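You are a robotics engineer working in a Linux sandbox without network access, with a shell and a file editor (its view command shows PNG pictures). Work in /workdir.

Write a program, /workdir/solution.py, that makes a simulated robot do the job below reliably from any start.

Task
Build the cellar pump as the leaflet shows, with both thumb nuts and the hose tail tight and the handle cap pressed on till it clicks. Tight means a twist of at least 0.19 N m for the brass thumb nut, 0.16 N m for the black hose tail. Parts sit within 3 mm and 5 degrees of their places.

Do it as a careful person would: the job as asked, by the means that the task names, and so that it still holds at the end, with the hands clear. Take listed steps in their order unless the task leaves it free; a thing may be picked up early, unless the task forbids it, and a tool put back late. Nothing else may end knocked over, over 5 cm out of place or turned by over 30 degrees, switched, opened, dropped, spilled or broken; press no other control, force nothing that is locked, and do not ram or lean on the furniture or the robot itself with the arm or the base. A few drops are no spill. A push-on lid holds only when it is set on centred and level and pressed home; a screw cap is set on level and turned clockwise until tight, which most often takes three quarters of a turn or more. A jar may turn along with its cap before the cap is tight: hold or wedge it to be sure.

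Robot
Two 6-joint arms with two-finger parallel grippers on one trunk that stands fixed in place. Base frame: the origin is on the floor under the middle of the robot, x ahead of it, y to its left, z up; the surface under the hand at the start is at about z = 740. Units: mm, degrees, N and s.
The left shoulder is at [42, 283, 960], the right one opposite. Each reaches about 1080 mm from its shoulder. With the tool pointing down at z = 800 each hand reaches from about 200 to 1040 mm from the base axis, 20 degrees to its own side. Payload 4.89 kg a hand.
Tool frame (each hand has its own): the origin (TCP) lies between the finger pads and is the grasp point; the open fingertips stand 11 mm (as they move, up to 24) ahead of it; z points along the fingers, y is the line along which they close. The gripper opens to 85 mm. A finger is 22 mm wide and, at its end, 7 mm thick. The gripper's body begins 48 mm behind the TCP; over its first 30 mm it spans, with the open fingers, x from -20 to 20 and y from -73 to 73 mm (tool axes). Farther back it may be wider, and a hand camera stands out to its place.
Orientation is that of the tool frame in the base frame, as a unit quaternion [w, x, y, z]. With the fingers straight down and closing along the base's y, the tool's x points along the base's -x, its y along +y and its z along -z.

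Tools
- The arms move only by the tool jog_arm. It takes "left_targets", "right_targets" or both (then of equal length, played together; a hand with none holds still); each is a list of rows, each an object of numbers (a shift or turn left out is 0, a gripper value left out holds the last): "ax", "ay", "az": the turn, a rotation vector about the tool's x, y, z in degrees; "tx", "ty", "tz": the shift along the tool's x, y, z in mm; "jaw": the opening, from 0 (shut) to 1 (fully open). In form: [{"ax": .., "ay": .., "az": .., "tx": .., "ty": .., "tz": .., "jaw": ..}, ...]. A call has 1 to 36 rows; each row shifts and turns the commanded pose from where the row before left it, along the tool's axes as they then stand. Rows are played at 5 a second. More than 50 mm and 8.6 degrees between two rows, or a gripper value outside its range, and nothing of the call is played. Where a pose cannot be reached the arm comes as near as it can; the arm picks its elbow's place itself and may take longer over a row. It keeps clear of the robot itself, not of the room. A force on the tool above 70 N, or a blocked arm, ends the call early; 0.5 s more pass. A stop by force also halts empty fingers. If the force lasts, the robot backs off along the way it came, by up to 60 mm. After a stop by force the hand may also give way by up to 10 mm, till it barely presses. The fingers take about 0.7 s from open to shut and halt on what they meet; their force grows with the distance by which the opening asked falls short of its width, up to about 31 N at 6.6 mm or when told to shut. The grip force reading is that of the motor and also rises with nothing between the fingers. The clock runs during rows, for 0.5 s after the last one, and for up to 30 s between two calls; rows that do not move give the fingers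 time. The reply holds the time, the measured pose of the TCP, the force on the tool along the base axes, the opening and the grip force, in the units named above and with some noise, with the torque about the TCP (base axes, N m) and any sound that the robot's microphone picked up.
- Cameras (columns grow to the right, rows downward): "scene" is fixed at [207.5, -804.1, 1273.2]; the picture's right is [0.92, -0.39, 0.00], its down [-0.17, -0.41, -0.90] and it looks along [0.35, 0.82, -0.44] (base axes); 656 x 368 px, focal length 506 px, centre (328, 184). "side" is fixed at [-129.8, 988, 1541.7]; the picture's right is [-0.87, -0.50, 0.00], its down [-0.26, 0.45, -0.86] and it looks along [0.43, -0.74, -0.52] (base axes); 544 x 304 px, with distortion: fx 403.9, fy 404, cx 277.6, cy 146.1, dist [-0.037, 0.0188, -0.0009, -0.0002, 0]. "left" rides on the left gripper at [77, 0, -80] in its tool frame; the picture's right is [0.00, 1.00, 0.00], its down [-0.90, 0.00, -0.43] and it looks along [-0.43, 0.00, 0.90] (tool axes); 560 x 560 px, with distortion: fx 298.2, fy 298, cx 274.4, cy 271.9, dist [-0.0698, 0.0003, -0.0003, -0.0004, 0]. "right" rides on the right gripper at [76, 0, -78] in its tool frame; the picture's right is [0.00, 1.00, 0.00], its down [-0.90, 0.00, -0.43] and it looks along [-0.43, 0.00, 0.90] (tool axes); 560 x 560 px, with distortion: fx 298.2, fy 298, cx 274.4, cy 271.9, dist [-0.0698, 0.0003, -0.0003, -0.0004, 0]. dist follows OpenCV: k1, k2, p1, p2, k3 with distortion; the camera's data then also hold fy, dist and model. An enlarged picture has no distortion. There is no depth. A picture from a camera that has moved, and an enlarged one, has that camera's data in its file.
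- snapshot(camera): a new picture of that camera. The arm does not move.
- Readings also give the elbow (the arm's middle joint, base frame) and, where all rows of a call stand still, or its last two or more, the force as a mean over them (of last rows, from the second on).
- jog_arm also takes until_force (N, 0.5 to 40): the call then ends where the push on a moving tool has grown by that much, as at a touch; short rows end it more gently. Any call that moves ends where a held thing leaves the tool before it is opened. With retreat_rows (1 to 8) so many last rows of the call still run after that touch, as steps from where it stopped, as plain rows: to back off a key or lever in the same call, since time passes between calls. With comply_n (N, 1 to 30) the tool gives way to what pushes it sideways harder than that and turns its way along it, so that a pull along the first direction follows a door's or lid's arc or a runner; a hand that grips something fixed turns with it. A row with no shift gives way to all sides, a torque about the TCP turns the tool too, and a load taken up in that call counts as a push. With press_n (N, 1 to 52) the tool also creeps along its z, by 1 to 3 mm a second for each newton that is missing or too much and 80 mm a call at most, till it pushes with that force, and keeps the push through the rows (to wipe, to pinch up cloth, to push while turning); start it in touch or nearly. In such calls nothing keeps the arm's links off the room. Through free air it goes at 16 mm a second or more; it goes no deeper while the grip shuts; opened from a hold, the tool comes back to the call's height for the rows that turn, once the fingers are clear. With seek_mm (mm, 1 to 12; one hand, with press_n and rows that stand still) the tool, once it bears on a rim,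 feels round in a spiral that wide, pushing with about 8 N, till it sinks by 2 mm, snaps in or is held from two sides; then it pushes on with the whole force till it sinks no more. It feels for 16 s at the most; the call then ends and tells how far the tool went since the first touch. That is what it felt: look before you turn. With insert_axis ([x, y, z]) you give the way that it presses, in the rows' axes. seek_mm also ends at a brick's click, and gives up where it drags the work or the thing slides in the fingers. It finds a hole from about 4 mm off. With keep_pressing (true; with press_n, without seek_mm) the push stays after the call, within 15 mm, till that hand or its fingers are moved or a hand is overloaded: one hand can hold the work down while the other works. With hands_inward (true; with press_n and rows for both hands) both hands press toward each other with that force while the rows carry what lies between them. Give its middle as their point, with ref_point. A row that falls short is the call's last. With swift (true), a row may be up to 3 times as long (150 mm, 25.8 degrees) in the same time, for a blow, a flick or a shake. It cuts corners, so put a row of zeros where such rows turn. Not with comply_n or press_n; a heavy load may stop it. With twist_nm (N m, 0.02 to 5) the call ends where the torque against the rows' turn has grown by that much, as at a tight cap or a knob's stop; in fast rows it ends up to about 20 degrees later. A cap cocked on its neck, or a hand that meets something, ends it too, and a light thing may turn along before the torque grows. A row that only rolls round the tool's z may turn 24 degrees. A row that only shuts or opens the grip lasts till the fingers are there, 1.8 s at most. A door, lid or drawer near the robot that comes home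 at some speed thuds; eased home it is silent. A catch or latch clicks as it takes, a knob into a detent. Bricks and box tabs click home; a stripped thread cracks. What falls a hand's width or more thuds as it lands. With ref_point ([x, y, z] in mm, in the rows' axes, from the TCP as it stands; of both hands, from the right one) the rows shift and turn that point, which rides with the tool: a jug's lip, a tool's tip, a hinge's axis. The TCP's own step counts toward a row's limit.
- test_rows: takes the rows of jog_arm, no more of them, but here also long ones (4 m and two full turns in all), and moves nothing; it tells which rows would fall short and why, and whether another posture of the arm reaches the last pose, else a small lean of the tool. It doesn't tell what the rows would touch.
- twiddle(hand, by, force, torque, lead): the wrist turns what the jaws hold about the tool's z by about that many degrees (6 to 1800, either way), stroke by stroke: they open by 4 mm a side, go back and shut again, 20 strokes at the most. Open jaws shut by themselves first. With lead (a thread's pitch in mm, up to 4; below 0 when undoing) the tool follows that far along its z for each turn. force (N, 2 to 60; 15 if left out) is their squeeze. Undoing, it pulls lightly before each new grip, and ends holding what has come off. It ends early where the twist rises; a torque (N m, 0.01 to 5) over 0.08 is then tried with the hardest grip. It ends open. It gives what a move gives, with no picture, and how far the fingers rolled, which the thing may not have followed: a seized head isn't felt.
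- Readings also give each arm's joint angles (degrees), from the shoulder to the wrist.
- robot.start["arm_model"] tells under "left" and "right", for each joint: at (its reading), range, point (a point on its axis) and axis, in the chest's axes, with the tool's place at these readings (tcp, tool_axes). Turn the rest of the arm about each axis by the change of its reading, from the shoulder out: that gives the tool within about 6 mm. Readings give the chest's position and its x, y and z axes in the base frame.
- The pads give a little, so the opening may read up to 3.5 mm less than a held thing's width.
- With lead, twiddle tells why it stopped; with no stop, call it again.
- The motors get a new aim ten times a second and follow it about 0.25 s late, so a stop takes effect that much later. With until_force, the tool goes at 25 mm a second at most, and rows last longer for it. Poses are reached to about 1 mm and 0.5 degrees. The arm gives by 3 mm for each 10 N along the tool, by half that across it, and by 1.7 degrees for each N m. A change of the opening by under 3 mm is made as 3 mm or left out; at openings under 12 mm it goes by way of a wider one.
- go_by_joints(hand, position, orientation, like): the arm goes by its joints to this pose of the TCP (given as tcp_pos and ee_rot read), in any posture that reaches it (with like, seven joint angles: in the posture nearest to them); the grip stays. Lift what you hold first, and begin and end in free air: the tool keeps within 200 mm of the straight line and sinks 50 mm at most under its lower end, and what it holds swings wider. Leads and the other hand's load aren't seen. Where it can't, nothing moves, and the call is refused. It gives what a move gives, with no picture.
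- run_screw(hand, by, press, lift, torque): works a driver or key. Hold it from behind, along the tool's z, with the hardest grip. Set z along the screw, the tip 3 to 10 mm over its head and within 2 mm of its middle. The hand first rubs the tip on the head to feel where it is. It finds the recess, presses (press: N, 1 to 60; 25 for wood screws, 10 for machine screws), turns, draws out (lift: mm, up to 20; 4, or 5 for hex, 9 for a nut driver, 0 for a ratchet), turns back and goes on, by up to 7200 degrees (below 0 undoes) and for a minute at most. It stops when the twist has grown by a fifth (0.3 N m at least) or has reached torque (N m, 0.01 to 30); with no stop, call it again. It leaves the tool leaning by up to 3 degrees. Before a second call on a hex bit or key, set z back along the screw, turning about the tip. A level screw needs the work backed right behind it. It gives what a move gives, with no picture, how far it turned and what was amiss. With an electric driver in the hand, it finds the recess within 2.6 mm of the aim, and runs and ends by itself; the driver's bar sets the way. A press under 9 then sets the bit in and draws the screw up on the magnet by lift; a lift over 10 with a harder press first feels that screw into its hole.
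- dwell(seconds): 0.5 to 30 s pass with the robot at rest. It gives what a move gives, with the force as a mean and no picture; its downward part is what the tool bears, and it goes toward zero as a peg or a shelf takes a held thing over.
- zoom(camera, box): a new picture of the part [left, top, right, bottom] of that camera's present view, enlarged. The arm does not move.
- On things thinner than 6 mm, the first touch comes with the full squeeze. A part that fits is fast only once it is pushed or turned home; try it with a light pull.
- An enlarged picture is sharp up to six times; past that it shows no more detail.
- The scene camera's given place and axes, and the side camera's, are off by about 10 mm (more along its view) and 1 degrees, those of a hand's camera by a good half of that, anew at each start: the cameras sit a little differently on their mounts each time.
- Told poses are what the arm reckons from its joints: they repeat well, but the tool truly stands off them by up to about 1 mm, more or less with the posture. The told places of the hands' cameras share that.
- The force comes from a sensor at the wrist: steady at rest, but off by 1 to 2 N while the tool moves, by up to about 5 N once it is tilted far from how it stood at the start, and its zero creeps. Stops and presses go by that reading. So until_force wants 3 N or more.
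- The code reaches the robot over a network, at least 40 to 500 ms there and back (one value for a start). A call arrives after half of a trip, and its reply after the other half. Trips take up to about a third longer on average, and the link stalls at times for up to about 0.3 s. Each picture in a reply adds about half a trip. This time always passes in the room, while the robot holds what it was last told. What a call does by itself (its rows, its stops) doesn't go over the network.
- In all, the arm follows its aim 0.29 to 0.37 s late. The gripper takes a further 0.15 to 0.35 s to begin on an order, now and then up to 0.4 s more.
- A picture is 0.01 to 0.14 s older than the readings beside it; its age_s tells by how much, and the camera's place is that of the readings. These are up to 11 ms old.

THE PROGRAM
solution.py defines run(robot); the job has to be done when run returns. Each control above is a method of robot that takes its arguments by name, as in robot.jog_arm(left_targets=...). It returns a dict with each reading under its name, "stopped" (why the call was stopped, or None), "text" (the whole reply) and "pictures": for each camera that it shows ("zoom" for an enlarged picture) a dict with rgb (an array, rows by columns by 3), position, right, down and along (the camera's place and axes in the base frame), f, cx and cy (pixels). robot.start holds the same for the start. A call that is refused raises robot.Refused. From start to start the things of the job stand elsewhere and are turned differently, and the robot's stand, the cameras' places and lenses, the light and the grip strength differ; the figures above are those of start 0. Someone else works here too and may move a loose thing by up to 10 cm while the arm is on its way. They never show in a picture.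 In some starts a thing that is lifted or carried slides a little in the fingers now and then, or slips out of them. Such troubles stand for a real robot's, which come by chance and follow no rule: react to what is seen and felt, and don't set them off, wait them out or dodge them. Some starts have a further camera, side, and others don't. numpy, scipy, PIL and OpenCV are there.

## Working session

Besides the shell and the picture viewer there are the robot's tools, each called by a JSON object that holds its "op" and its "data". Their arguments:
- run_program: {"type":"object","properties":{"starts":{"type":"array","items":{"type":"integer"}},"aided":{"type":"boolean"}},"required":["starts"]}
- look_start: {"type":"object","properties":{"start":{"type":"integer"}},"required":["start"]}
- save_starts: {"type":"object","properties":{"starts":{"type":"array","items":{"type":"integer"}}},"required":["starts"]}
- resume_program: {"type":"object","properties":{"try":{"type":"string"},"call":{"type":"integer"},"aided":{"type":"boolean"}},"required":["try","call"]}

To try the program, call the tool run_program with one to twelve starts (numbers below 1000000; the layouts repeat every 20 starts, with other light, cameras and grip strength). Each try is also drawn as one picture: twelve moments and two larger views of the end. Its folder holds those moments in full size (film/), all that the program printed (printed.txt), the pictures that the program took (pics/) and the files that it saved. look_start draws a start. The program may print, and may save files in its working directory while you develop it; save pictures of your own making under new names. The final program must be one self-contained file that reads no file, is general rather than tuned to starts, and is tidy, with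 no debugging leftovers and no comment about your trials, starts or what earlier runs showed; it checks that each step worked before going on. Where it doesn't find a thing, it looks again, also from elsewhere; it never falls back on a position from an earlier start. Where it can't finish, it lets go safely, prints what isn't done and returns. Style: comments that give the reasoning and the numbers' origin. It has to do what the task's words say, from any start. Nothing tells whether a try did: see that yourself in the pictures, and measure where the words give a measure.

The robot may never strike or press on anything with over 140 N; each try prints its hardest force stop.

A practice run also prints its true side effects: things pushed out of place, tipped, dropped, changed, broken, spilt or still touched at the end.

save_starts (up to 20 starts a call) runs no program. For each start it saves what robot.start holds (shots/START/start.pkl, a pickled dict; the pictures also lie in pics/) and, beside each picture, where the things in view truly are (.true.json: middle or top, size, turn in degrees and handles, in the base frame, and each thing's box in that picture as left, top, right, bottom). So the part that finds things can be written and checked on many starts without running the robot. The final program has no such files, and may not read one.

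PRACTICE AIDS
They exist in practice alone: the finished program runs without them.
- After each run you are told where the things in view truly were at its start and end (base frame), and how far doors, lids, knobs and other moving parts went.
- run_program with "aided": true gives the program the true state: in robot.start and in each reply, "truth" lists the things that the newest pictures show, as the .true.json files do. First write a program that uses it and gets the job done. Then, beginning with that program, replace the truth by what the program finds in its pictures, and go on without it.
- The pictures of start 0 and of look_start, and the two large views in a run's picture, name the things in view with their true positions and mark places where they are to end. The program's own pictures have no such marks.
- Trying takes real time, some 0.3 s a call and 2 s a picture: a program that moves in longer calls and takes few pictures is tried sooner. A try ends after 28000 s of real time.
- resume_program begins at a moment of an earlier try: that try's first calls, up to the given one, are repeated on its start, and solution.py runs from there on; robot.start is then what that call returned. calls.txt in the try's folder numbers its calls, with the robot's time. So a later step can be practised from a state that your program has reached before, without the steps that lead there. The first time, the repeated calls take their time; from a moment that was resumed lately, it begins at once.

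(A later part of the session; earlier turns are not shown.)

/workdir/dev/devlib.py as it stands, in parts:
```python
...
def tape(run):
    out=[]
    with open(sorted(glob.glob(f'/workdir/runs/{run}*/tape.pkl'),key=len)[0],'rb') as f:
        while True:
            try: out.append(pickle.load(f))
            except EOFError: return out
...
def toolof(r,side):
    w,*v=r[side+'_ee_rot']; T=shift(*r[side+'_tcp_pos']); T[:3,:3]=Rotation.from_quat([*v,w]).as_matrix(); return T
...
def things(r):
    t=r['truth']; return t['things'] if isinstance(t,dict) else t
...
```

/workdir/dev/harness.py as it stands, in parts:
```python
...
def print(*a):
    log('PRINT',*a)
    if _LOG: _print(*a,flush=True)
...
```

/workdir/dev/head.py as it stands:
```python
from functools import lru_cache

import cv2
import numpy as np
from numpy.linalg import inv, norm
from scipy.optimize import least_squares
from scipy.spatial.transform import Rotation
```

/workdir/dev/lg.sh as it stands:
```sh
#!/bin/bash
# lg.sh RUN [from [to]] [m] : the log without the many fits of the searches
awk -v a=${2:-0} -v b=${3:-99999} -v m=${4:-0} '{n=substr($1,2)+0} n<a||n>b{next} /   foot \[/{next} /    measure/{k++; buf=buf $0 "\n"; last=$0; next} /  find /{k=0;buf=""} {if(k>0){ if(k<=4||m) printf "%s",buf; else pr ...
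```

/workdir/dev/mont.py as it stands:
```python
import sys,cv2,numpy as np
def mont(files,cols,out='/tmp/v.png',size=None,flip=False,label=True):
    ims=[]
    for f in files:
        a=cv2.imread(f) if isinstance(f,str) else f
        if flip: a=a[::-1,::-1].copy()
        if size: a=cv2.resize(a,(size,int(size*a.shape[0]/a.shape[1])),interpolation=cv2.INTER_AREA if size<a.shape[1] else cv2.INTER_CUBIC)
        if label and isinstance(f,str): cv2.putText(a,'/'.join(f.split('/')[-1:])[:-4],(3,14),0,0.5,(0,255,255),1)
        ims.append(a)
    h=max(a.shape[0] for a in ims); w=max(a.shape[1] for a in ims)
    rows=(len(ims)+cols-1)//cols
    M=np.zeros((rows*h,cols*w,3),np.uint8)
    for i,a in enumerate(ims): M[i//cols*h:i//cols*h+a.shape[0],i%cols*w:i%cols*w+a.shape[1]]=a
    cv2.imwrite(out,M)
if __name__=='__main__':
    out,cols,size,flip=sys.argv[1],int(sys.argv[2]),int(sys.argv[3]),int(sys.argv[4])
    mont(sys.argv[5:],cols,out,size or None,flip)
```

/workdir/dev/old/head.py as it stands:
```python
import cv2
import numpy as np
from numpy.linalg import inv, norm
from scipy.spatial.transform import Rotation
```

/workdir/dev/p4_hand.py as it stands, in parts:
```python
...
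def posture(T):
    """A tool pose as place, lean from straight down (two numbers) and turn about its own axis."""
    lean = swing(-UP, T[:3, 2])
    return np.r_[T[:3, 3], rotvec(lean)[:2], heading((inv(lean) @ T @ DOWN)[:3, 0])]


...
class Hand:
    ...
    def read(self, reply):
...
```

View /workdir/runs/021_start28/film.png

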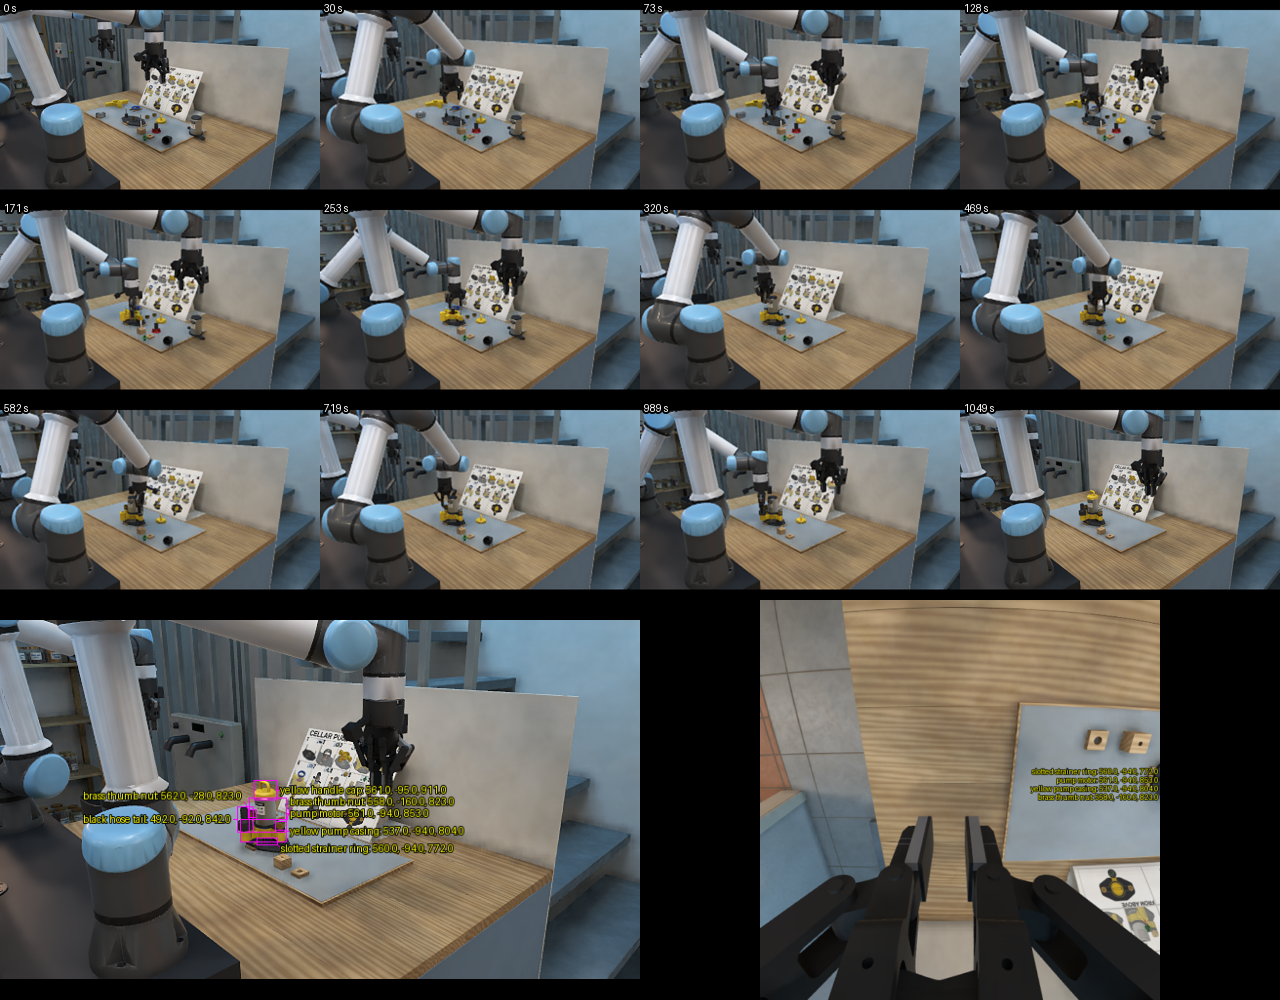

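```bash
cd /workdir; cat > dev/t_nut.py <<'E'
exec(open('/workdir/dev/devlib.py').read())
t=tape(sys.argv[1]); a,b=int(sys.argv[2]),int(sys.argv[3])
for n in range(a,min(b,len(t))):
    name,kw,r=t[n]
    if 'truth' not in r: print(n,name,'-'); continue
    th=things(r); side='left' if 'left_targets' in kw or kw.get('hand')=='left' else 'right'
    nuts=[(x['centre'],x['yaw']) for x in th if 'nut' in x['name']]; f=[x['yaw'] for x in th if x['name'] in('pump foot','pump motor')]
    if name=='zoom': print(n,'zoom',nuts,f); continue
    print(n,name,len(kw.get(side+'_targets',[])),kw.get('twist_nm',''),'yaw',round(posture(toolof(r,side))[5],1),'tq',r[side+'_ft_torque'][2],'gap',r[side+'_finger_gap'],r[side+'_gripper_force'],nuts,f,list(r['pictures']))
E
python3 dev/t_nut.py 021_start28 186 300 | cut -c1-200
```

```text
186 jog_arm 25  yaw 51.3 tq 0.04 gap 25.2 37.4 [([560.0, -29.0, 824.0], 173.0), ([560.0, -161.0, 824.0], -21.0)] [-90.0, -90.0] []
187 zoom [([560.0, -29.0, 824.0], 173.0), ([560.0, -161.0, 824.0], -21.0)] [-90.0, -90.0]
188 jog_arm 17  yaw 51.3 tq 0.04 gap 25.2 38.0 [([560.0, -29.0, 824.0], 173.0), ([560.0, -161.0, 823.0], -175.0)] [-90.0, -90.0] []
189 zoom [([560.0, -29.0, 824.0], 173.0), ([560.0, -161.0, 823.0], -175.0)] [-90.0, -90.0]
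190 jog_arm 7  yaw 128.0 tq 0.03 gap 25.9 38.2 [([560.0, -29.0, 824.0], 173.0), ([560.0, -161.0, 823.0], -175.0)] [-90.0, -90.0] []
191 jog_arm 13 0.22 yaw 51.3 tq 0.0 gap 25.9 37.6 [([560.0, -29.0, 824.0], 173.0), ([560.0, -161.0, 823.0], 108.0)] [-90.0, -90.0] []
192 jog_arm 7  yaw 128.2 tq 0.03 gap 25.5 38.1 [([560.0, -29.0, 824.0], 173.0), ([560.0, -161.0, 823.0], 108.0)] [-90.0, -90.0] []
193 jog_arm 13 0.22 yaw 51.1 tq 0.02 gap 25.5 37.3 [([560.0, -29.0, 824.0], 173.0), ([560.0, -161.0, 823.0], 31.0)] [-90.0, -90.0] []
194 jog_arm 7  yaw 128.3 tq 0.04 gap 25.5 37.4 [([560.0, -29.0, 824.0], 173.0), ([560.0, -161.0, 823.0], 32.0)] [-90.0, -90.0] []
195 jog_arm 13 0.21 yaw 51.4 tq 0.01 gap 25.5 37.6 [([560.0, -29.0, 824.0], 173.0), ([560.0, -161.0, 823.0], -45.0)] [-90.0, -90.0] []
196 jog_arm 7  yaw 128.2 tq 0.04 gap 25.5 37.7 [([560.0, -29.0, 824.0], 173.0), ([560.0, -161.0, 823.0], -44.0)] [-90.0, -90.0] []
197 jog_arm 13 0.21 yaw 74.3 tq -0.15 gap 25.2 37.7 [([560.0, -29.0, 824.0], 173.0), ([560.0, -161.0, 823.0], -91.0)] [-90.0, -90.0] []
198 jog_arm 7  yaw 128.8 tq 0.0 gap 25.5 37.6 [([560.0, -29.0, 824.0], 173.0), ([560.0, -161.0, 823.0], -91.0)] [-90.0, -90.0] []
199 jog_arm 4  yaw 123.6 tq 0.13 gap 25.5 37.5 [([560.0, -29.0, 824.0], 173.0), ([560.0, -161.0, 823.0], -96.0)] [-90.0, -90.0] []
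200 jog_arm 4  yaw 118.5 tq 0.15 gap 25.5 38.1 [([560.0, -29.0, 824.0], 173.0), ([560.0, -161.0, 823.0], -101.0)] [-90.0, -90.0] []
201 jog_arm 4  yaw 113.3 tq 0.16 gap 25.5 37.9 [([560.0, -29.0, 824.0], 173.0), ([560.0, -161.0, 823.0], -106.0)] [-90.0, -90.0] []
202 jog_arm 4  yaw 107.8 tq 0.16 gap 25.5 37.5 [([560.0, -29.0, 824.0], 173.0), ([560.0, -161.0, 823.0], -111.0)] [-90.0, -90.0] []
203 jog_arm 4  yaw 102.8 tq 0.13 gap 25.5 37.7 [([560.0, -29.0, 824.0], 173.0), ([560.0, -161.0, 823.0], -116.0)] [-90.0, -90.0] []
204 jog_arm 4  yaw 97.5 tq 0.15 gap 25.9 37.8 [([560.0, -29.0, 824.0], 173.0), ([560.0, -161.0, 823.0], -118.0)] [-90.0, -90.0] []
205 jog_arm 4  yaw 92.4 tq 0.17 gap 25.9 37.6 [([560.0, -29.0, 824.0], 173.0), ([560.0, -161.0, 823.0], -119.0)] [-90.0, -90.0] []
206 jog_arm 4  yaw 87.2 tq 0.16 gap 25.9 37.4 [([560.0, -29.0, 824.0], 173.0), ([560.0, -161.0, 823.0], -119.0)] [-90.0, -90.0] []
207 jog_arm 4  yaw 82.3 tq 0.1 gap 25.5 37.9 [([560.0, -29.0, 824.0], 173.0), ([560.0, -161.0, 823.0], -119.0)] [-90.0, -90.0] []
208 jog_arm 4  yaw 77.1 tq 0.15 gap 25.2 37.7 [([560.0, -29.0, 824.0], 173.0), ([560.0, -161.0, 823.0], -119.0)] [-90.0, -90.0] []
209 jog_arm 4  yaw 72.0 tq 0.22 gap 25.2 38.2 [([560.0, -29.0, 824.0], 173.0), ([560.0, -161.0, 823.0], -121.0)] [-90.0, -90.0] []
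210 jog_arm 4  yaw 66.8 tq 0.2 gap 25.5 37.8 [([560.0, -29.0, 824.0], 173.0), ([560.0, -161.0, 823.0], -122.0)] [-90.0, -90.0] []
211 jog_arm 4  yaw 61.7 tq 0.18 gap 25.9 37.7 [([560.0, -29.0, 824.0], 173.0), ([560.0, -161.0, 823.0], -123.0)] [-90.0, -90.0] []
212 jog_arm 4  yaw 56.1 tq 0.17 gap 25.9 37.6 [([560.0, -29.0, 824.0], 173.0), ([560.0, -161.0, 823.0], -124.0)] [-90.0, -90.0] []
213 jog_arm 4  yaw 51.2 tq 0.16 gap 25.9 38.3 [([560.0, -29.0, 824.0], 173.0), ([560.0, -161.0, 823.0], -124.0)] [-90.0, -90.0] []
214 jog_arm 7  yaw 128.0 tq 0.11 gap 25.2 37.3 [([561.0, -29.0, 824.0], 173.0), ([560.0, -161.0, 823.0], -124.0)] [-90.0, -90.0] []
215 jog_arm 13 0.14 yaw 127.2 tq -0.07 gap 25.5 37.2 [([561.0, -29.0, 824.0], 173.0), ([560.0, -161.0, 823.0], -124.0)] [-90.0, -90.0] []
216 jog_arm 7  yaw 128.6 tq 0.03 gap 25.2 37.5 [([561.0, -29.0, 824.0], 173.0), ([560.0, -161.0, 823.0], -124.0)] [-90.0, -90.0] []
217 jog_arm 4  yaw 124.1 tq 0.21 gap 25.5 38.2 [([561.0, -29.0, 824.0], 173.0), ([560.0, -161.0, 823.0], -125.0)] [-90.0, -90.0] []
218 jog_arm 4  yaw 118.4 tq 0.19 gap 25.9 38.3 [([561.0, -29.0, 824.0], 173.0), ([560.0, -161.0, 823.0], -126.0)] [-90.0, -90.0] []
219 jog_arm 4  yaw 113.1 tq 0.17 gap 25.9 37.6 [([561.0, -29.0, 824.0], 173.0), ([560.0, -161.0, 823.0], -127.0)] [-90.0, -90.0] []
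220 jog_arm 4  yaw 107.8 tq 0.12 gap 25.9 37.6 [([561.0, -29.0, 824.0], 173.0), ([560.0, -161.0, 823.0], -127.0)] [-90.0, -90.0] []
221 jog_arm 4  yaw 102.8 tq 0.06 gap 25.5 37.9 [([561.0, -29.0, 824.0], 173.0), ([560.0, -161.0, 823.0], -127.0)] [-90.0, -90.0] []
222 jog_arm 4  yaw 97.9 tq 0.22 gap 25.2 38.3 [([561.0, -29.0, 824.0], 173.0), ([560.0, -161.0, 823.0], -128.0)] [-90.0, -90.0] []
223 jog_arm 4  yaw 92.5 tq 0.22 gap 25.2 37.5 [([561.0, -29.0, 824.0], 173.0), ([560.0, -161.0, 822.0], -129.0)] [-90.0, -90.0] []
224 jog_arm 4  yaw 87.4 tq 0.27 gap 25.5 38.0 [([561.0, -29.0, 824.0], 173.0), ([560.0, -161.0, 822.0], -131.0)] [-90.0, -90.0] []
225 jog_arm 4  yaw 82.1 tq 0.21 gap 25.9 38.0 [([561.0, -29.0, 824.0], 173.0), ([560.0, -161.0, 822.0], -131.0)] [-90.0, -90.0] []
226 jog_arm 4  yaw 77.0 tq 0.19 gap 25.9 37.5 [([561.0, -29.0, 824.0], 173.0), ([560.0, -161.0, 822.0], -132.0)] [-90.0, -90.0] []
227 jog_arm 4  yaw 71.8 tq 0.14 gap 25.5 37.6 [([561.0, -29.0, 824.0], 173.0), ([560.0, -161.0, 822.0], -132.0)] [-90.0, -90.0] []
228 jog_arm 4  yaw 66.6 tq 0.07 gap 25.5 37.7 [([561.0, -29.0, 824.0], 173.0), ([560.0, -161.0, 822.0], -132.0)] [-90.0, -90.0] []
229 jog_arm 4  yaw 61.8 tq 0.19 gap 25.2 37.7 [([561.0, -29.0, 824.0], 173.0), ([560.0, -161.0, 822.0], -132.0)] [-90.0, -90.0] []
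230 jog_arm 4  yaw 56.5 tq 0.19 gap 25.5 37.9 [([561.0, -29.0, 824.0], 173.0), ([560.0, -161.0, 822.0], -134.0)] [-90.0, -90.0] []
231 jog_arm 4  yaw 51.4 tq 0.25 gap 25.5 38.0 [([561.0, -29.0, 824.0], 172.0), ([559.0, -161.0, 822.0], -135.0)] [-91.0, -91.0] []
232 jog_arm 14  yaw 89.5 tq 0.0 gap 33.6 0.1 [([561.0, -29.0, 824.0], 172.0), ([559.0, -161.0, 822.0], -135.0)] [-91.0, -91.0] []
233 zoom [([561.0, -29.0, 824.0], 172.0), ([559.0, -161.0, 822.0], -135.0)] [-91.0, -91.0]
234 jog_arm 20  yaw -90.2 tq 0.03 gap 36.8 0.1 [([561.0, -29.0, 824.0], 172.0), ([559.0, -161.0, 822.0], -135.0)] [-91.0, -91.0] []
235 zoom [([561.0, -29.0, 824.0], 172.0), ([559.0, -161.0, 822.0], -135.0)] [-91.0, -91.0]
236 jog_arm 10  yaw -90.2 tq 0.03 gap 36.8 0.0 [([561.0, -29.0, 824.0], 172.0), ([559.0, -161.0, 822.0], -135.0)] [-91.0, -91.0] []
237 jog_arm 7  yaw -51.6 tq 0.01 gap 25.2 37.6 [([561.0, -29.0, 824.0], 172.0), ([559.0, -161.0, 822.0], -135.0)] [-91.0, -91.0] []
238 jog_arm 13 0.24 yaw -84.9 tq -0.11 gap 25.2 38.5 [([561.0, -29.0, 824.0], 140.0), ([559.0, -161.0, 823.0], -135.0)] [-91.0, -91.0] []
239 jog_arm 7  yaw -51.2 tq 0.06 gap 25.2 37.7 [([561.0, -29.0, 824.0], 141.0), ([559.0, -161.0, 823.0], -135.0)] [-91.0, -91.0] []
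240 jog_arm 4  yaw -56.5 tq 0.1 gap 25.2 37.6 [([561.0, -29.0, 824.0], 138.0), ([559.0, -161.0, 823.0], -135.0)] [-91.0, -91.0] []
241 jog_arm 4  yaw -61.8 tq 0.1 gap 25.2 38.1 [([561.0, -29.0, 824.0], 133.0), ([559.0, -161.0, 823.0], -135.0)] [-91.0, -91.0] []
242 jog_arm 4  yaw -66.7 tq 0.12 gap 25.2 37.3 [([561.0, -29.0, 824.0], 128.0), ([559.0, -161.0, 823.0], -135.0)] [-91.0, -91.0] []
243 jog_arm 4  yaw -71.9 tq 0.11 gap 25.2 38.2 [([561.0, -29.0, 824.0], 123.0), ([559.0, -161.0, 823.0], -135.0)] [-91.0, -91.0] []
244 jog_arm 4  yaw -76.9 tq 0.12 gap 25.2 38.2 [([561.0, -29.0, 824.0], 118.0), ([559.0, -161.0, 823.0], -135.0)] [-91.0, -91.0] []
245 jog_arm 4  yaw -82.5 tq 0.14 gap 25.2 37.6 [([561.0, -29.0, 824.0], 113.0), ([559.0, -161.0, 823.0], -135.0)] [-91.0, -91.0] []
246 jog_arm 4  yaw -87.7 tq 0.13 gap 25.2 38.0 [([561.0, -29.0, 824.0], 108.0), ([559.0, -161.0, 823.0], -135.0)] [-91.0, -91.0] []
247 jog_arm 4  yaw -92.4 tq 0.12 gap 25.2 37.6 [([561.0, -29.0, 824.0], 103.0), ([559.0, -161.0, 823.0], -135.0)] [-91.0, -91.0] []
248 jog_arm 4  yaw -97.9 tq 0.13 gap 25.2 37.2 [([561.0, -29.0, 824.0], 98.0), ([559.0, -161.0, 823.0], -135.0)] [-91.0, -91.0] []
249 jog_arm 4  yaw -102.9 tq 0.13 gap 25.2 37.5 [([561.0, -29.0, 824.0], 93.0), ([559.0, -161.0, 823.0], -135.0)] [-91.0, -91.0] []
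250 jog_arm 4  yaw -108.0 tq 0.13 gap 25.2 37.7 [([561.0, -29.0, 824.0], 88.0), ([559.0, -161.0, 823.0], -135.0)] [-91.0, -91.0] []
251 jog_arm 4  yaw -113.3 tq 0.15 gap 25.2 38.1 [([561.0, -29.0, 824.0], 83.0), ([559.0, -161.0, 823.0], -135.0)] [-91.0, -91.0] []
252 jog_arm 4  yaw -118.5 tq 0.15 gap 25.2 38.1 [([561.0, -29.0, 824.0], 78.0), ([559.0, -161.0, 823.0], -135.0)] [-91.0, -91.0] []
253 jog_arm 4  yaw -123.4 tq 0.17 gap 25.2 37.8 [([561.0, -29.0, 824.0], 73.0), ([559.0, -161.0, 823.0], -135.0)] [-91.0, -91.0] []
254 jog_arm 4  yaw -128.7 tq 0.14 gap 25.2 37.8 [([561.0, -29.0, 824.0], 68.0), ([559.0, -161.0, 823.0], -135.0)] [-91.0, -91.0] []
255 jog_arm 7  yaw -52.0 tq 0.01 gap 25.9 37.6 [([561.0, -29.0, 824.0], 68.0), ([559.0, -161.0, 823.0], -135.0)] [-91.0, -91.0] []
256 jog_arm 13 0.24 yaw -67.8 tq -0.13 gap 25.2 37.5 [([561.0, -29.0, 824.0], 68.0), ([559.0, -161.0, 823.0], -135.0)] [-91.0, -91.0] []
257 jog_arm 7  yaw -50.9 tq 0.06 gap 25.9 37.8 [([561.0, -29.0, 824.0], 68.0), ([559.0, -161.0, 823.0], -135.0)] [-91.0, -91.0] []
258 jog_arm 4  yaw -56.3 tq 0.11 gap 25.9 38.2 [([561.0, -29.0, 824.0], 67.0), ([559.0, -161.0, 823.0], -135.0)] [-91.0, -91.0] []
259 jog_arm 4  yaw -61.6 tq 0.11 gap 25.5 37.7 [([561.0, -29.0, 824.0], 66.0), ([559.0, -161.0, 823.0], -135.0)] [-91.0, -91.0] []
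260 jog_arm 4  yaw -66.7 tq 0.12 gap 25.2 37.4 [([561.0, -29.0, 824.0], 66.0), ([559.0, -161.0, 823.0], -135.0)] [-91.0, -91.0] []
261 jog_arm 4  yaw -72.0 tq 0.13 gap 25.2 36.9 [([561.0, -29.0, 824.0], 64.0), ([559.0, -161.0, 823.0], -135.0)] [-91.0, -91.0] []
262 jog_arm 4  yaw -77.1 tq 0.15 gap 25.2 38.2 [([561.0, -29.0, 824.0], 60.0), ([559.0, -161.0, 823.0], -135.0)] [-91.0, -91.0] []
263 jog_arm 4  yaw -82.5 tq 0.15 gap 25.2 37.8 [([561.0, -29.0, 824.0], 55.0), ([559.0, -161.0, 823.0], -135.0)] [-91.0, -91.0] []
264 jog_arm 4  yaw -87.6 tq 0.16 gap 25.2 38.2 [([561.0, -29.0, 824.0], 50.0), ([559.0, -161.0, 823.0], -135.0)] [-91.0, -91.0] []
265 jog_arm 4  yaw -92.6 tq 0.19 gap 25.2 37.3 [([561.0, -29.0, 824.0], 45.0), ([559.0, -161.0, 823.0], -135.0)] [-91.0, -91.0] []
266 jog_arm 4  yaw -97.7 tq 0.21 gap 25.5 37.6 [([561.0, -29.0, 824.0], 41.0), ([559.0, -161.0, 823.0], -135.0)] [-91.0, -91.0] []
267 jog_arm 4  yaw -102.8 tq 0.21 gap 25.5 37.8 [([561.0, -29.0, 824.0], 36.0), ([559.0, -161.0, 823.0], -135.0)] [-91.0, -91.0] []
268 jog_arm 4  yaw -107.8 tq 0.19 gap 25.5 37.7 [([561.0, -29.0, 824.0], 31.0), ([559.0, -161.0, 823.0], -135.0)] [-91.0, -91.0] []
269 jog_arm 4  yaw -113.1 tq 0.2 gap 25.5 37.4 [([561.0, -29.0, 824.0], 26.0), ([559.0, -161.0, 823.0], -135.0)] [-91.0, -91.0] []
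270 jog_arm 4  yaw -118.6 tq 0.2 gap 25.5 37.8 [([561.0, -29.0, 824.0], 21.0), ([559.0, -161.0, 823.0], -135.0)] [-91.0, -91.0] []
271 jog_arm 4  yaw -123.8 tq 0.23 gap 25.5 38.3 [([561.0, -29.0, 824.0], 16.0), ([559.0, -161.0, 823.0], -135.0)] [-91.0, -91.0] []
272 jog_arm 4  yaw -128.7 tq 0.21 gap 25.5 37.4 [([561.0, -29.0, 824.0], 11.0), ([559.0, -161.0, 823.0], -135.0)] [-91.0, -91.0] []
273 jog_arm 7  yaw -52.0 tq 0.0 gap 25.9 38.1 [([561.0, -29.0, 824.0], 11.0), ([559.0, -161.0, 823.0], -135.0)] [-91.0, -91.0] []
274 jog_arm 13 0.25 yaw -63.9 tq -0.22 gap 25.2 37.6 [([561.0, -29.0, 824.0], 11.0), ([559.0, -161.0, 823.0], -135.0)] [-91.0, -91.0] []
275 jog_arm 7  yaw -51.4 tq 0.05 gap 25.9 37.4 [([561.0, -29.0, 824.0], 12.0), ([559.0, -161.0, 823.0], -135.0)] [-91.0, -91.0] []
276 jog_arm 4  yaw -56.3 tq 0.12 gap 25.5 37.3 [([561.0, -29.0, 824.0], 11.0), ([559.0, -161.0, 823.0], -135.0)] [-91.0, -91.0] []
277 jog_arm 4  yaw -61.7 tq 0.13 gap 25.2 37.7 [([561.0, -29.0, 824.0], 11.0), ([559.0, -161.0, 823.0], -135.0)] [-91.0, -91.0] []
278 jog_arm 4  yaw -66.9 tq 0.19 gap 25.2 38.2 [([561.0, -29.0, 824.0], 10.0), ([559.0, -161.0, 823.0], -135.0)] [-91.0, -91.0] []
279 jog_arm 4  yaw -71.6 tq 0.23 gap 25.5 38.1 [([561.0, -29.0, 824.0], 8.0), ([559.0, -161.0, 823.0], -135.0)] [-91.0, -91.0] []
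280 jog_arm 4  yaw -77.1 tq 0.2 gap 25.5 37.8 [([561.0, -29.0, 824.0], 4.0), ([559.0, -161.0, 823.0], -135.0)] [-91.0, -91.0] []
281 jog_arm 4  yaw -82.1 tq 0.18 gap 25.9 37.4 [([561.0, -29.0, 824.0], 3.0), ([559.0, -161.0, 823.0], -135.0)] [-91.0, -91.0] []
282 jog_arm 4  yaw -87.6 tq 0.18 gap 25.9 37.8 [([561.0, -29.0, 824.0], 2.0), ([559.0, -161.0, 823.0], -135.0)] [-91.0, -91.0] []
283 jog_arm 4  yaw -92.8 tq 0.17 gap 25.9 37.9 [([561.0, -29.0, 824.0], 2.0), ([559.0, -161.0, 823.0], -135.0)] [-91.0, -91.0] []
284 jog_arm 4  yaw -98.1 tq 0.04 gap 25.5 37.4 [([561.0, -29.0, 824.0], 2.0), ([559.0, -161.0, 823.0], -135.0)] [-91.0, -91.0] []
285 jog_arm 4  yaw -103.2 tq 0.14 gap 25.2 37.9 [([561.0, -29.0, 824.0], 1.0), ([559.0, -161.0, 823.0], -135.0)] [-91.0, -91.0] []
286 jog_arm 4  yaw -108.2 tq 0.2 gap 25.2 37.6 [([561.0, -29.0, 824.0], 0.0), ([559.0, -161.0, 823.0], -135.0)] [-91.0, -91.0] []
287 jog_arm 4  yaw -113.1 tq 0.2 gap 25.5 37.8 [([561.0, -29.0, 824.0], -2.0), ([559.0, -161.0, 823.0], -135.0)] [-91.0, -91.0] []
288 jog_arm 4  yaw -118.2 tq 0.19 gap 25.9 38.0 [([561.0, -29.0, 824.0], -3.0), ([559.0, -161.0, 823.0], -135.0)] [-91.0, -91.0] []
289 jog_arm 4  yaw -123.4 tq 0.15 gap 25.9 37.7 [([561.0, -29.0, 824.0], -4.0), ([559.0, -161.0, 823.0], -135.0)] [-91.0, -91.0] []
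290 jog_arm 4  yaw -128.7 tq 0.14 gap 25.9 37.2 [([561.0, -29.0, 824.0], -4.0), ([559.0, -161.0, 823.0], -135.0)] [-91.0, -91.0] []
291 jog_arm 7  yaw -51.7 tq 0.12 gap 25.2 37.7 [([561.0, -28.0, 824.0], -4.0), ([559.0, -160.0, 823.0], -135.0)] [-91.0, -91.0] []
292 jog_arm 13 0.13 yaw -52.4 tq -0.1 gap 25.2 37.7 [([561.0, -28.0, 824.0], -5.0), ([559.0, -160.0, 823.0], -135.0)] [-91.0, -91.0] []
293 jog_arm 7  yaw -51.2 tq 0.04 gap 25.2 37.4 [([561.0, -28.0, 824.0], -5.0), ([559.0, -160.0, 823.0], -135.0)] [-91.0, -91.0] []
294 jog_arm 4  yaw -55.9 tq 0.21 gap 25.5 37.6 [([561.0, -28.0, 823.0], -6.0), ([559.0, -160.0, 823.0], -135.0)] [-91.0, -91.0] []
295 jog_arm 4  yaw -61.6 tq 0.22 gap 25.5 38.1 [([561.0, -29.0, 823.0], -8.0), ([559.0, -160.0, 823.0], -135.0)] [-91.0, -91.0] []
296 jog_arm 4  yaw -66.7 tq 0.14 gap 25.9 37.9 [([561.0, -28.0, 823.0], -9.0), ([559.0, -160.0, 823.0], -135.0)] [-91.0, -91.0] []
297 jog_arm 4  yaw -72.0 tq 0.13 gap 25.9 38.0 [([561.0, -28.0, 823.0], -9.0), ([559.0, -160.0, 823.0], -135.0)] [-91.0, -91.0] []
298 jog_arm 4  yaw -77.2 tq 0.08 gap 25.5 37.7 [([561.0, -28.0, 823.0], -10.0), ([559.0, -160.0, 823.0], -135.0)] [-91.0, -91.0] []
299 jog_arm 4  yaw -82.5 tq 0.09 gap 25.2 37.6 [([561.0, -28.0, 823.0], -10.0), ([559.0, -160.0, 823.0], -135.0)] [-91.0, -91.0] []
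```

```bash
cd /workdir; for s in 24 27; do echo == $s; dev/lg.sh 021_start$s | grep "stroke\|drawn\|run down\|PRINT\|checkpoint\|closed" | cut -c1-150; done | head -150
```

```text
== 24
#50 111s closed 57.5 34.7 [-0.5 -0.6 0.1] [548. 177.5 774.5]
#56 123s #### checkpoint 0 cpu 41.35 real 190
#61 136s closed 72.0 34.3 [-0.5 -0.9 0.3] [754.5 248.5 773.5]
#70 154s #### checkpoint 1 cpu 44.2 real 238
#78 169s closed 6.0 32.8 [0.8 0. 0. ] [ 595. -145.2 821.7]
#87 183s #### checkpoint 2 cpu 47.1 real 284
#93 196s closed 20.0 35.1 [0.6 0.2 0.6] [ 673.8 -124.4 800.7]
#100 211s #### checkpoint 3 cpu 49.46 real 325
#107 226s closed 40.7 2.0 [ 0.2 -0.2 1.7] [792.5 155.5 782.4]
#115 239s PRINT With the sealing ring: the sealing ring is not seen in the fingers.
#119 246s PRINT With the sealing ring: the sealing ring is not seen in the fingers.
#158 325s #### checkpoint 4 cpu 72.28 real 488
#164 339s closed 55.7 35.2 [-0.3 -0.5 1.5] [ 830.6 -314.1 826.1]
#173 354s #### checkpoint 5 cpu 75.74 real 540
#180 369s closed 26.0 35.1 [ 0. -0.5 0.7] [831. 58.5 780.1]
#194 418s run down 12 sunk 2.99 left 2.82
#199 450s run down 12 sunk 2.31 left 0.51
#201 457s run down 2 sunk 0.45 left 0.07
#203 461s #### checkpoint 6 cpu 81.2 real 807
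#209 474s closed 26.0 34.6 [-0.2 0.4 -0.1] [800.6 -27.2 781.1]
#226 526s run down 12 sunk 3.23 left 3.05
#231 560s run down 12 sunk 2.5 left 0.55
#233 566s run down 2 sunk 0.47 left 0.08
#235 573s stroke 0.22 held 0.01 done 76.85 now -0.03 [0.2 0.5 0. ] 25.5 False
#237 579s stroke 0.22 held 0.01 done 77.01 now 0.01 [ 0.8 0.3 -0.3] 25.5 False
#239 585s stroke 0.22 held 0.01 done 77.01 now 0.04 [ 0.2 0.5 -0.2] 25.5 False
#241 594s stroke 0.22 held 0.04 done 76.75 now 0.04 [ 0.4 0.2 -0.1] 26.0 False
#243 599s stroke 0.22 held 0.06 done 6.44 now -0.12 [0.5 0.3 0.4] 25.3 True
#259 624s drawn up [ 0.1 0.09 0.12 0.12 0.1 0.12 0.12 0.14 0.18 0.2 0.22 0.21 0.16 0.12 -0.03] [ 0. -0.4 -0.5]
#261 629s #### checkpoint 7 cpu 86.98 real 1333
#266 643s run down 2 sunk 0.66 left -0.18
#268 648s stroke 0.22 held -0.2 done 14.36 now -0.3 [ 0.1 -0.3 -0.5] 25.3 True
#284 672s drawn up [-0.09 -0.05 0.09 0.09 0.02 -0.05 -0.08 -0.14 -0.01 0.07 -0.02 -0.01 -0.12 -0.11 -0.02] [ 0.2 0. -0.1]
#286 677s stroke 0.22 held -0.18 done 21.52 now -0.28 [ 0.1 0.2 -0.2] 25.5 True
#302 703s drawn up [-0.01 -0.09 -0.1 -0.01 0.02 0.04 -0.08 -0.07 -0.24 -0.1 -0.01 0.04 0.02 -0.05 -0.11] [-0.5 0.5 0.5]
#304 708s stroke 0.22 held -0.1 done 27.73 now -0.32 [0.3 0.3 0. ] 25.3 True
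#320 733s drawn up [ 0.02 0.07 -0.05 -0.1 -0.02 0.09 -0.02 -0.05 -0.14 -0.24 -0.15 0.01 0.05 -0.05 -0.05] [ 0.7 0.1 -0.6]
#322 736s stroke 0.22 held -0.12 done 2.96 now -0.3 [ 0.2 0. -0.1] 25.3 True
#338 762s drawn up [ 0.09 0.05 0.01 -0.05 -0.09 -0.04 0.1 -0.02 0.01 -0.15 -0.21 -0.21 -0.02 -0.04 -0.1 ] [0.4 0.1 2. ]
#340 770s stroke 0.22 held -0.32 done 76.85 now -0.01 [ 0.1 -0.3 -0.2] 26.0 False
#342 774s stroke 0.22 held -0.14 done 8.45 now -0.34 [-0.5 0.2 -0.1] 25.3 True
#358 800s drawn up [-0.07 0.08 0.05 -0.01 -0.02 -0.04 -0.05 0.02 0.05 -0.02 -0.12 -0.2 -0.21 0.04 0.05] [ 0.8 -0.4 -0.1]
#360 804s stroke 0.22 held -0.18 done 13.28 now -0.23 [-0.2 -0.1 -0.7] 25.3 True
#376 830s drawn up [-0.21 -0.07 0.04 0.04 -0.01 -0.07 -0.17 -0.14 0.09 0.09 0.01 -0.01 -0.09 -0.1 0.05] [1.3 0.8 2.8]
#378 835s stroke 0.22 held -0.14 done 17.1 now -0.33 [ 0.1 0.6 -0.2] 25.3 True
#394 860s drawn up [-0.05 -0.14 0.02 0.18 0.07 0.01 -0.02 -0.15 0.04 0.16 0.08 0.01 -0.05 -0.14 0.05] [ 0.4 1.1 -1.1]
#396 864s stroke 0.22 held -0.1 done 19.73 now -0.33 [ 0.6 -0.1 0.1] 25.3 True
#412 890s drawn up [-0.02 -0.12 -0.05 0.08 0.1 0.04 -0.02 -0.1 -0.02 0.11 0.01 0.01 -0.02 -0.1 -0.07] [-1. -0.1 0.8]
#414 898s stroke 0.22 held -0.29 done 77.26 now -0.07 [ 2.7 -1.1 -0.7] 25.3 False
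#416 903s stroke 0.22 held -0.1 done 22.76 now -0.34 [ 0.6 -0.5 -0.3] 25.3 True
#432 929s drawn up [ 0.01 -0.05 -0.12 0.01 0.2 0.09 0.04 -0.01 -0.18 0.01 0.18 0.05 0.07 -0.05 -0.08] [ 0.3 0.6 -0.5]
#434 934s stroke 0.22 held -0.18 done 26.36 now -0.3 [ 0.1 0.6 -0.8] 25.5 True
#450 960s drawn up [ 0.01 0.01 -0.05 -0.1 0.08 0.12 0.09 0.04 -0.05 -0.12 0.05 0.14 0.07 -0.05 -0.15] [ 0.6 0.7 -0.5]
#452 965s stroke 0.22 held -0.15 done 29.44 now -0.28 [-0.5 -0.1 -0.8] 25.5 True
#468 992s drawn up [ 0.04 -0.01 -0.05 -0.17 -0.02 0.17 0.08 0.01 -0.1 -0.11 0.04 0.07 0.1 -0.1 -0.01] [-0.5 0.9 2.5]
#470 996s stroke 0.22 held -0.11 done 2.34 now -0.28 [ 0.5 0.3 -0.3] 25.5 True
#486 1020s drawn up [ 0.1 0.01 -0.09 -0.1 -0.18 0.04 0.15 0.09 -0.02 -0.04 -0.12 0.05 0.14 0.04 -0.07] [ 1.7 0.2 -0.5]
#488 1024s stroke 0.22 held -0.18 done 4.5 now -0.3 [-0.1 -0.8 -0.6] 25.5 True
#504 1048s drawn up [ 0.08 -0.01 0.04 -0.02 -0.14 -0.02 0.11 0.02 0.04 -0.05 -0.08 -0.02 0.12 -0.02 0.01] [ 1.9 0.1 -0.2]
#506 1052s stroke 0.22 held -0.2 done 7.01 now -0.34 [ 0. 0.6 -0.5] 25.3 True
#522 1078s drawn up [ 0.01 0.05 0.04 -0.02 -0.09 -0.21 -0.02 0.04 0.02 0.04 -0.08 -0.18 0.01 0.09 0.09] [-0.5 0.5 2.3]
#522 1078s PRINT With the thumb nut: the thumb nut does not get tight.
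#528 1091s run down 2 sunk 0.28 left 0.2
#530 1096s stroke 0.22 held -0.14 done 9.63 now -0.29 [-0.3 0.5 -0.3] 25.3 True
#546 1121s drawn up [-0.04 0.1 0.14 0.04 0. -0.04 -0.01 0.11 0.14 0.05 0. -0.12 0.01 0.18 0.18] [-0.6 0.7 -0.4]
#548 1125s stroke 0.22 held -0.19 done 11.79 now -0.28 [ 0.1 -0.5 0.2] 25.3 True
#564 1149s drawn up [-0.11 0.07 0.15 0.13 0.08 -0.06 -0.12 0.08 0.17 0.09 0.03 -0.04 -0.1 0.1 0.19] [-0.8 0. 0.2]
#566 1154s stroke 0.22 held -0.1 done 13.44 now -0.34 [-0.9 0. 0. ] 25.3 True
#582 1178s drawn up [-0.03 0. 0.19 0.08 0.03 0. -0.08 0.01 0.16 0.1 0.07 0.06 -0.1 0.03 0.13] [ 2.7 -0.5 -0.4]
#584 1183s stroke 0.22 held -0.15 done 15.6 now -0.32 [ 0. 0.1 -0.3] 25.3 True
#600 1209s drawn up [-0.02 -0.07 0.11 0.18 0.01 0.07 -0.04 -0.07 0.13 0.03 0.01 0. 0. -0.01 0.11] [ 2.5 -1.2 2.5]
#602 1213s stroke 0.22 held -0.12 done 17.26 now -0.32 [-0.2 0.1 -0.2] 25.3 True
#618 1238s drawn up [ 0. -0.14 0.07 0.25 0.09 0.01 -0.02 -0.22 0.07 0.25 0.07 0.07 -0.04 -0.11 0.04] [-0.3 -1. -0.3]
#620 1241s #### checkpoint 6 cpu 91.68 real 3713
#625 1253s closed 9.9 34.4 [-0.5 -0.1 0. ] [ 548.8 -204.7 793.5]
#631 1264s #### checkpoint 9 cpu 95.65 real 3750
#637 1276s closed 38.4 33.9 [-0.4 0.4 -0.7] [ 653.3 -234.9 785.2]
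#646 1292s closed 20.0 34.8 [-1.2 2. 2.2] [541.3 49.1 978.3]
#667 1351s run down 12 sunk 5.46 left 1.77
#669 1360s run down 3 sunk 1.0 left 0.77
#671 1364s run down 1 sunk 0.03 left 0.74
#673 1369s stroke 0.19 held -0.02 done 2.34 now -0.32 [-0.4 -0.1 0.4] 39.1 True
#675 1373s drawn up [0.35] [-0.8 -0.1 0.4]
#677 1377s #### checkpoint 10 cpu 102.63 real 4004
#683 1389s closed 8.1 34.9 [-0.3 -0.2 -0.5] [ 831.1 -142.1 794.3]
#694 1410s #### checkpoint 11 cpu 105.82 real 4059
#694 1410s PRINT The pump is built.
#695 1414s PRINT sim 1414 cpu 105 calls 695
== 27
#50 122s closed 58.0 43.9 [-0.1 0.5 0.9] [524. 228.7 776.2]
#56 135s #### checkpoint 0 cpu 38.12 real 200
#61 150s closed 72.0 43.1 [-0.6 0.3 0.8] [649.2 397.1 774.5]
#70 170s #### checkpoint 1 cpu 41.03 real 256
#77 184s closed 6.0 41.4 [ 0.2 -0.5 0.3] [545.8 -94.8 820.9]
#86 201s #### checkpoint 2 cpu 43.89 real 304
#93 217s closed 19.2 43.5 [-0.3 -0.5 0.3] [ 637.3 -125.9 799.7]
#102 236s #### checkpoint 3 cpu 46.26 real 357
#108 252s closed 40.8 1.8 [-0.8 0.3 1.1] [742.6 205.6 782.3]
#131 299s #### checkpoint 4 cpu 50.2 real 438
#137 313s closed 56.0 43.4 [0.4 0.9 0. ] [ 724.2 -195.4 825.5]
#146 331s #### checkpoint 5 cpu 53.3 real 491
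#153 347s closed 26.0 44.1 [-0.9 -0.1 0.5] [761.7 113.6 780.7]
#171 403s run down 12 sunk 2.33 left 2.5
#176 435s run down 11 sunk 2.08 left 0.42
#178 439s run down 1 sunk 0.41 left 0.01
#180 444s #### checkpoint 6 cpu 59.12 real 776
#187 461s closed 25.2 44.0 [-0.3 0.2 0.4] [693.6 52.6 782.2]
#204 516s run down 12 sunk 3.02 left 2.45
#209 549s run down 11 sunk 2.23 left 0.23
#211 554s run down 1 sunk 0.22 left 0.01
#213 561s stroke 0.22 held -0.05 done 76.98 now -0.01 [-0.6 -0.2 -0.5] 25.5 False
#215 568s stroke 0.22 held 0.0 done 77.13 now 0.0 [ 0. -0.1 -0.1] 26.0 False
#217 574s stroke 0.22 held -0.03 done 76.98 now -0.01 [-0.1 0.1 0.2] 25.5 False
#219 581s stroke 0.22 held 0.01 done 76.87 now 0.0 [-0.8 0.1 -0.3] 26.0 False
#221 588s stroke 0.22 held -0.04 done 77.13 now 0.0 [-0.1 0.6 -0.4] 25.5 False
#223 594s stroke 0.22 held 0.02 done 76.98 now 0.01 [-0.6 0.2 -0.3] 26.0 False
#225 601s stroke 0.22 held -0.01 done 68.98 now -0.23 [-0.2 0.6 0.1] 25.2 True
#241 630s drawn up [0.06 0.06 0.07 0.09 0.08 0.12 0.11 0.13 0.13 0.17 0.14 0.11 0.07 0.05 0.16] [ 0.1 0.9 -0.5]
#243 636s stroke 0.22 held -0.05 done 16.14 now -0.23 [-0.1 0.5 0.5] 25.2 True
#259 666s drawn up [ 0.12 0.04 0.1 0.21 0.2 0.18 0.16 0.14 -0.02 0.13 0.19 0.19 0.18 0.16 0.11] [0. 0.3 2.9]
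#261 671s stroke 0.22 held 0.03 done 1.19 now -0.11 [ 0.1 0.4 -0.8] 25.5 True
#277 700s drawn up [ 0.2 0.13 0.11 0.1 0.05 0.2 0.21 0.19 0.18 0.15 -0.01 0.18 0.25 0.25 0.2 ] [ 0. 0.4 -0.3]
#279 704s #### checkpoint 7 cpu 65.65 real 1625
#284 718s stroke 0.22 held -0.02 done 7.39 now -0.18 [-0.9 0.1 0. ] 25.2 True
#300 746s drawn up [0.06 0.07 0.06 0.07 0.06 0.1 0.05 0.07 0.1 0.09 0.08 0.05 0.07 0.09 0.01] [-0.1 -0.3 -0.1]
#302 751s stroke 0.22 held 0.02 done 12.07 now -0.07 [-0.7 -0.1 0.2] 25.2 True
#318 779s drawn up [0.07 0.08 0.08 0.02 0.05 0.12 0.14 0.15 0.13 0.14 0.04 0.05 0.19 0.18 0.12] [ 0.8 0.2 -0.3]
#320 784s stroke 0.22 held 0.02 done 12.58 now -0.22 [-0.7 0.7 0.6] 25.2 True
#336 813s drawn up [-0.05 0.02 0.08 0.17 0.17 0.16 0.18 0.15 0.12 0.06 -0.04 0.05 0.16 0.19 0.17] [ 0.6 -0.1 -0.3]
#338 818s stroke 0.22 held -0.04 done 10.06 now -0.24 [-0.7 0.3 -0.1] 25.2 True
#354 847s drawn up [-0.04 0.14 0.17 0.19 0.18 0.08 0.05 -0.05 0.15 0.19 0.2 0.17 0.13 0.06 -0.06] [0.3 0.4 0. ]
#356 851s stroke 0.22 held 0.05 done 1.19 now -0.16 [-0.8 -0.9 0.2] 26.0 True
#372 880s drawn up [ 0.13 0.04 -0.02 0.01 0.14 0.19 0.13 0.12 0.08 0. 0.09 0.2 0.19 0.17 0.13] [-0.4 -0.1 -0.2]
#374 884s stroke 0.22 held -0.06 done 4.01 now -0.19 [ 0.2 -0.3 -0.1] 25.2 True
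#390 914s drawn up [ 0.16 0.22 0.17 0.13 0.03 -0.04 0.13 0.17 0.23 0.21 0.07 0.04 -0.04 0.13 0.25] [-3.2 -0.7 0.9]
#392 918s #### checkpoint 6 cpu 67.4 real 2542
#399 933s closed 10.0 44.4 [-0.4 0. 0.4] [ 569.9 -155.5 792.9]
#405 946s #### checkpoint 9 cpu 71.1 real 2585
#410 959s closed 38.5 43.3 [ 0. -1.1 -0.3] [ 512.8 -212.2 785.5]
#418 977s closed 20.5 43.8 [-1.4 -0.9 0.2] [490. 98.1 978.4]
#439 1041s run down 11 sunk 5.92 left 0.24
#441 1048s stroke 0.19 held -0.06 done 76.85 now -0.01 [-0.8 -0.3 -0.7] 38.8 False
#443 1056s stroke 0.19 held -0.05 done 76.96 now -0.02 [-0.1 -1.1 -0.3] 40.0 False
#445 1063s stroke 0.19 held -0.02 done 77.21 now -0.02 [-0.9 -0.5 2.2] 38.8 False
#447 1069s stroke 0.19 held -0.07 done 44.04 now -0.33 [-1.3 0.4 0.5] 40.0 True
#450 1075s drawn up [0.18 0.45] [-3.5 -0.6 -0.4]
#452 1080s #### checkpoint 10 cpu 76.56 real 2986
#455 1087s PRINT With the handle cap: the handle cap is not where it was.
#469 1118s closed 8.0 43.8 [-0.2 -0.5 0.6] [716.6 17.2 793.8]
```

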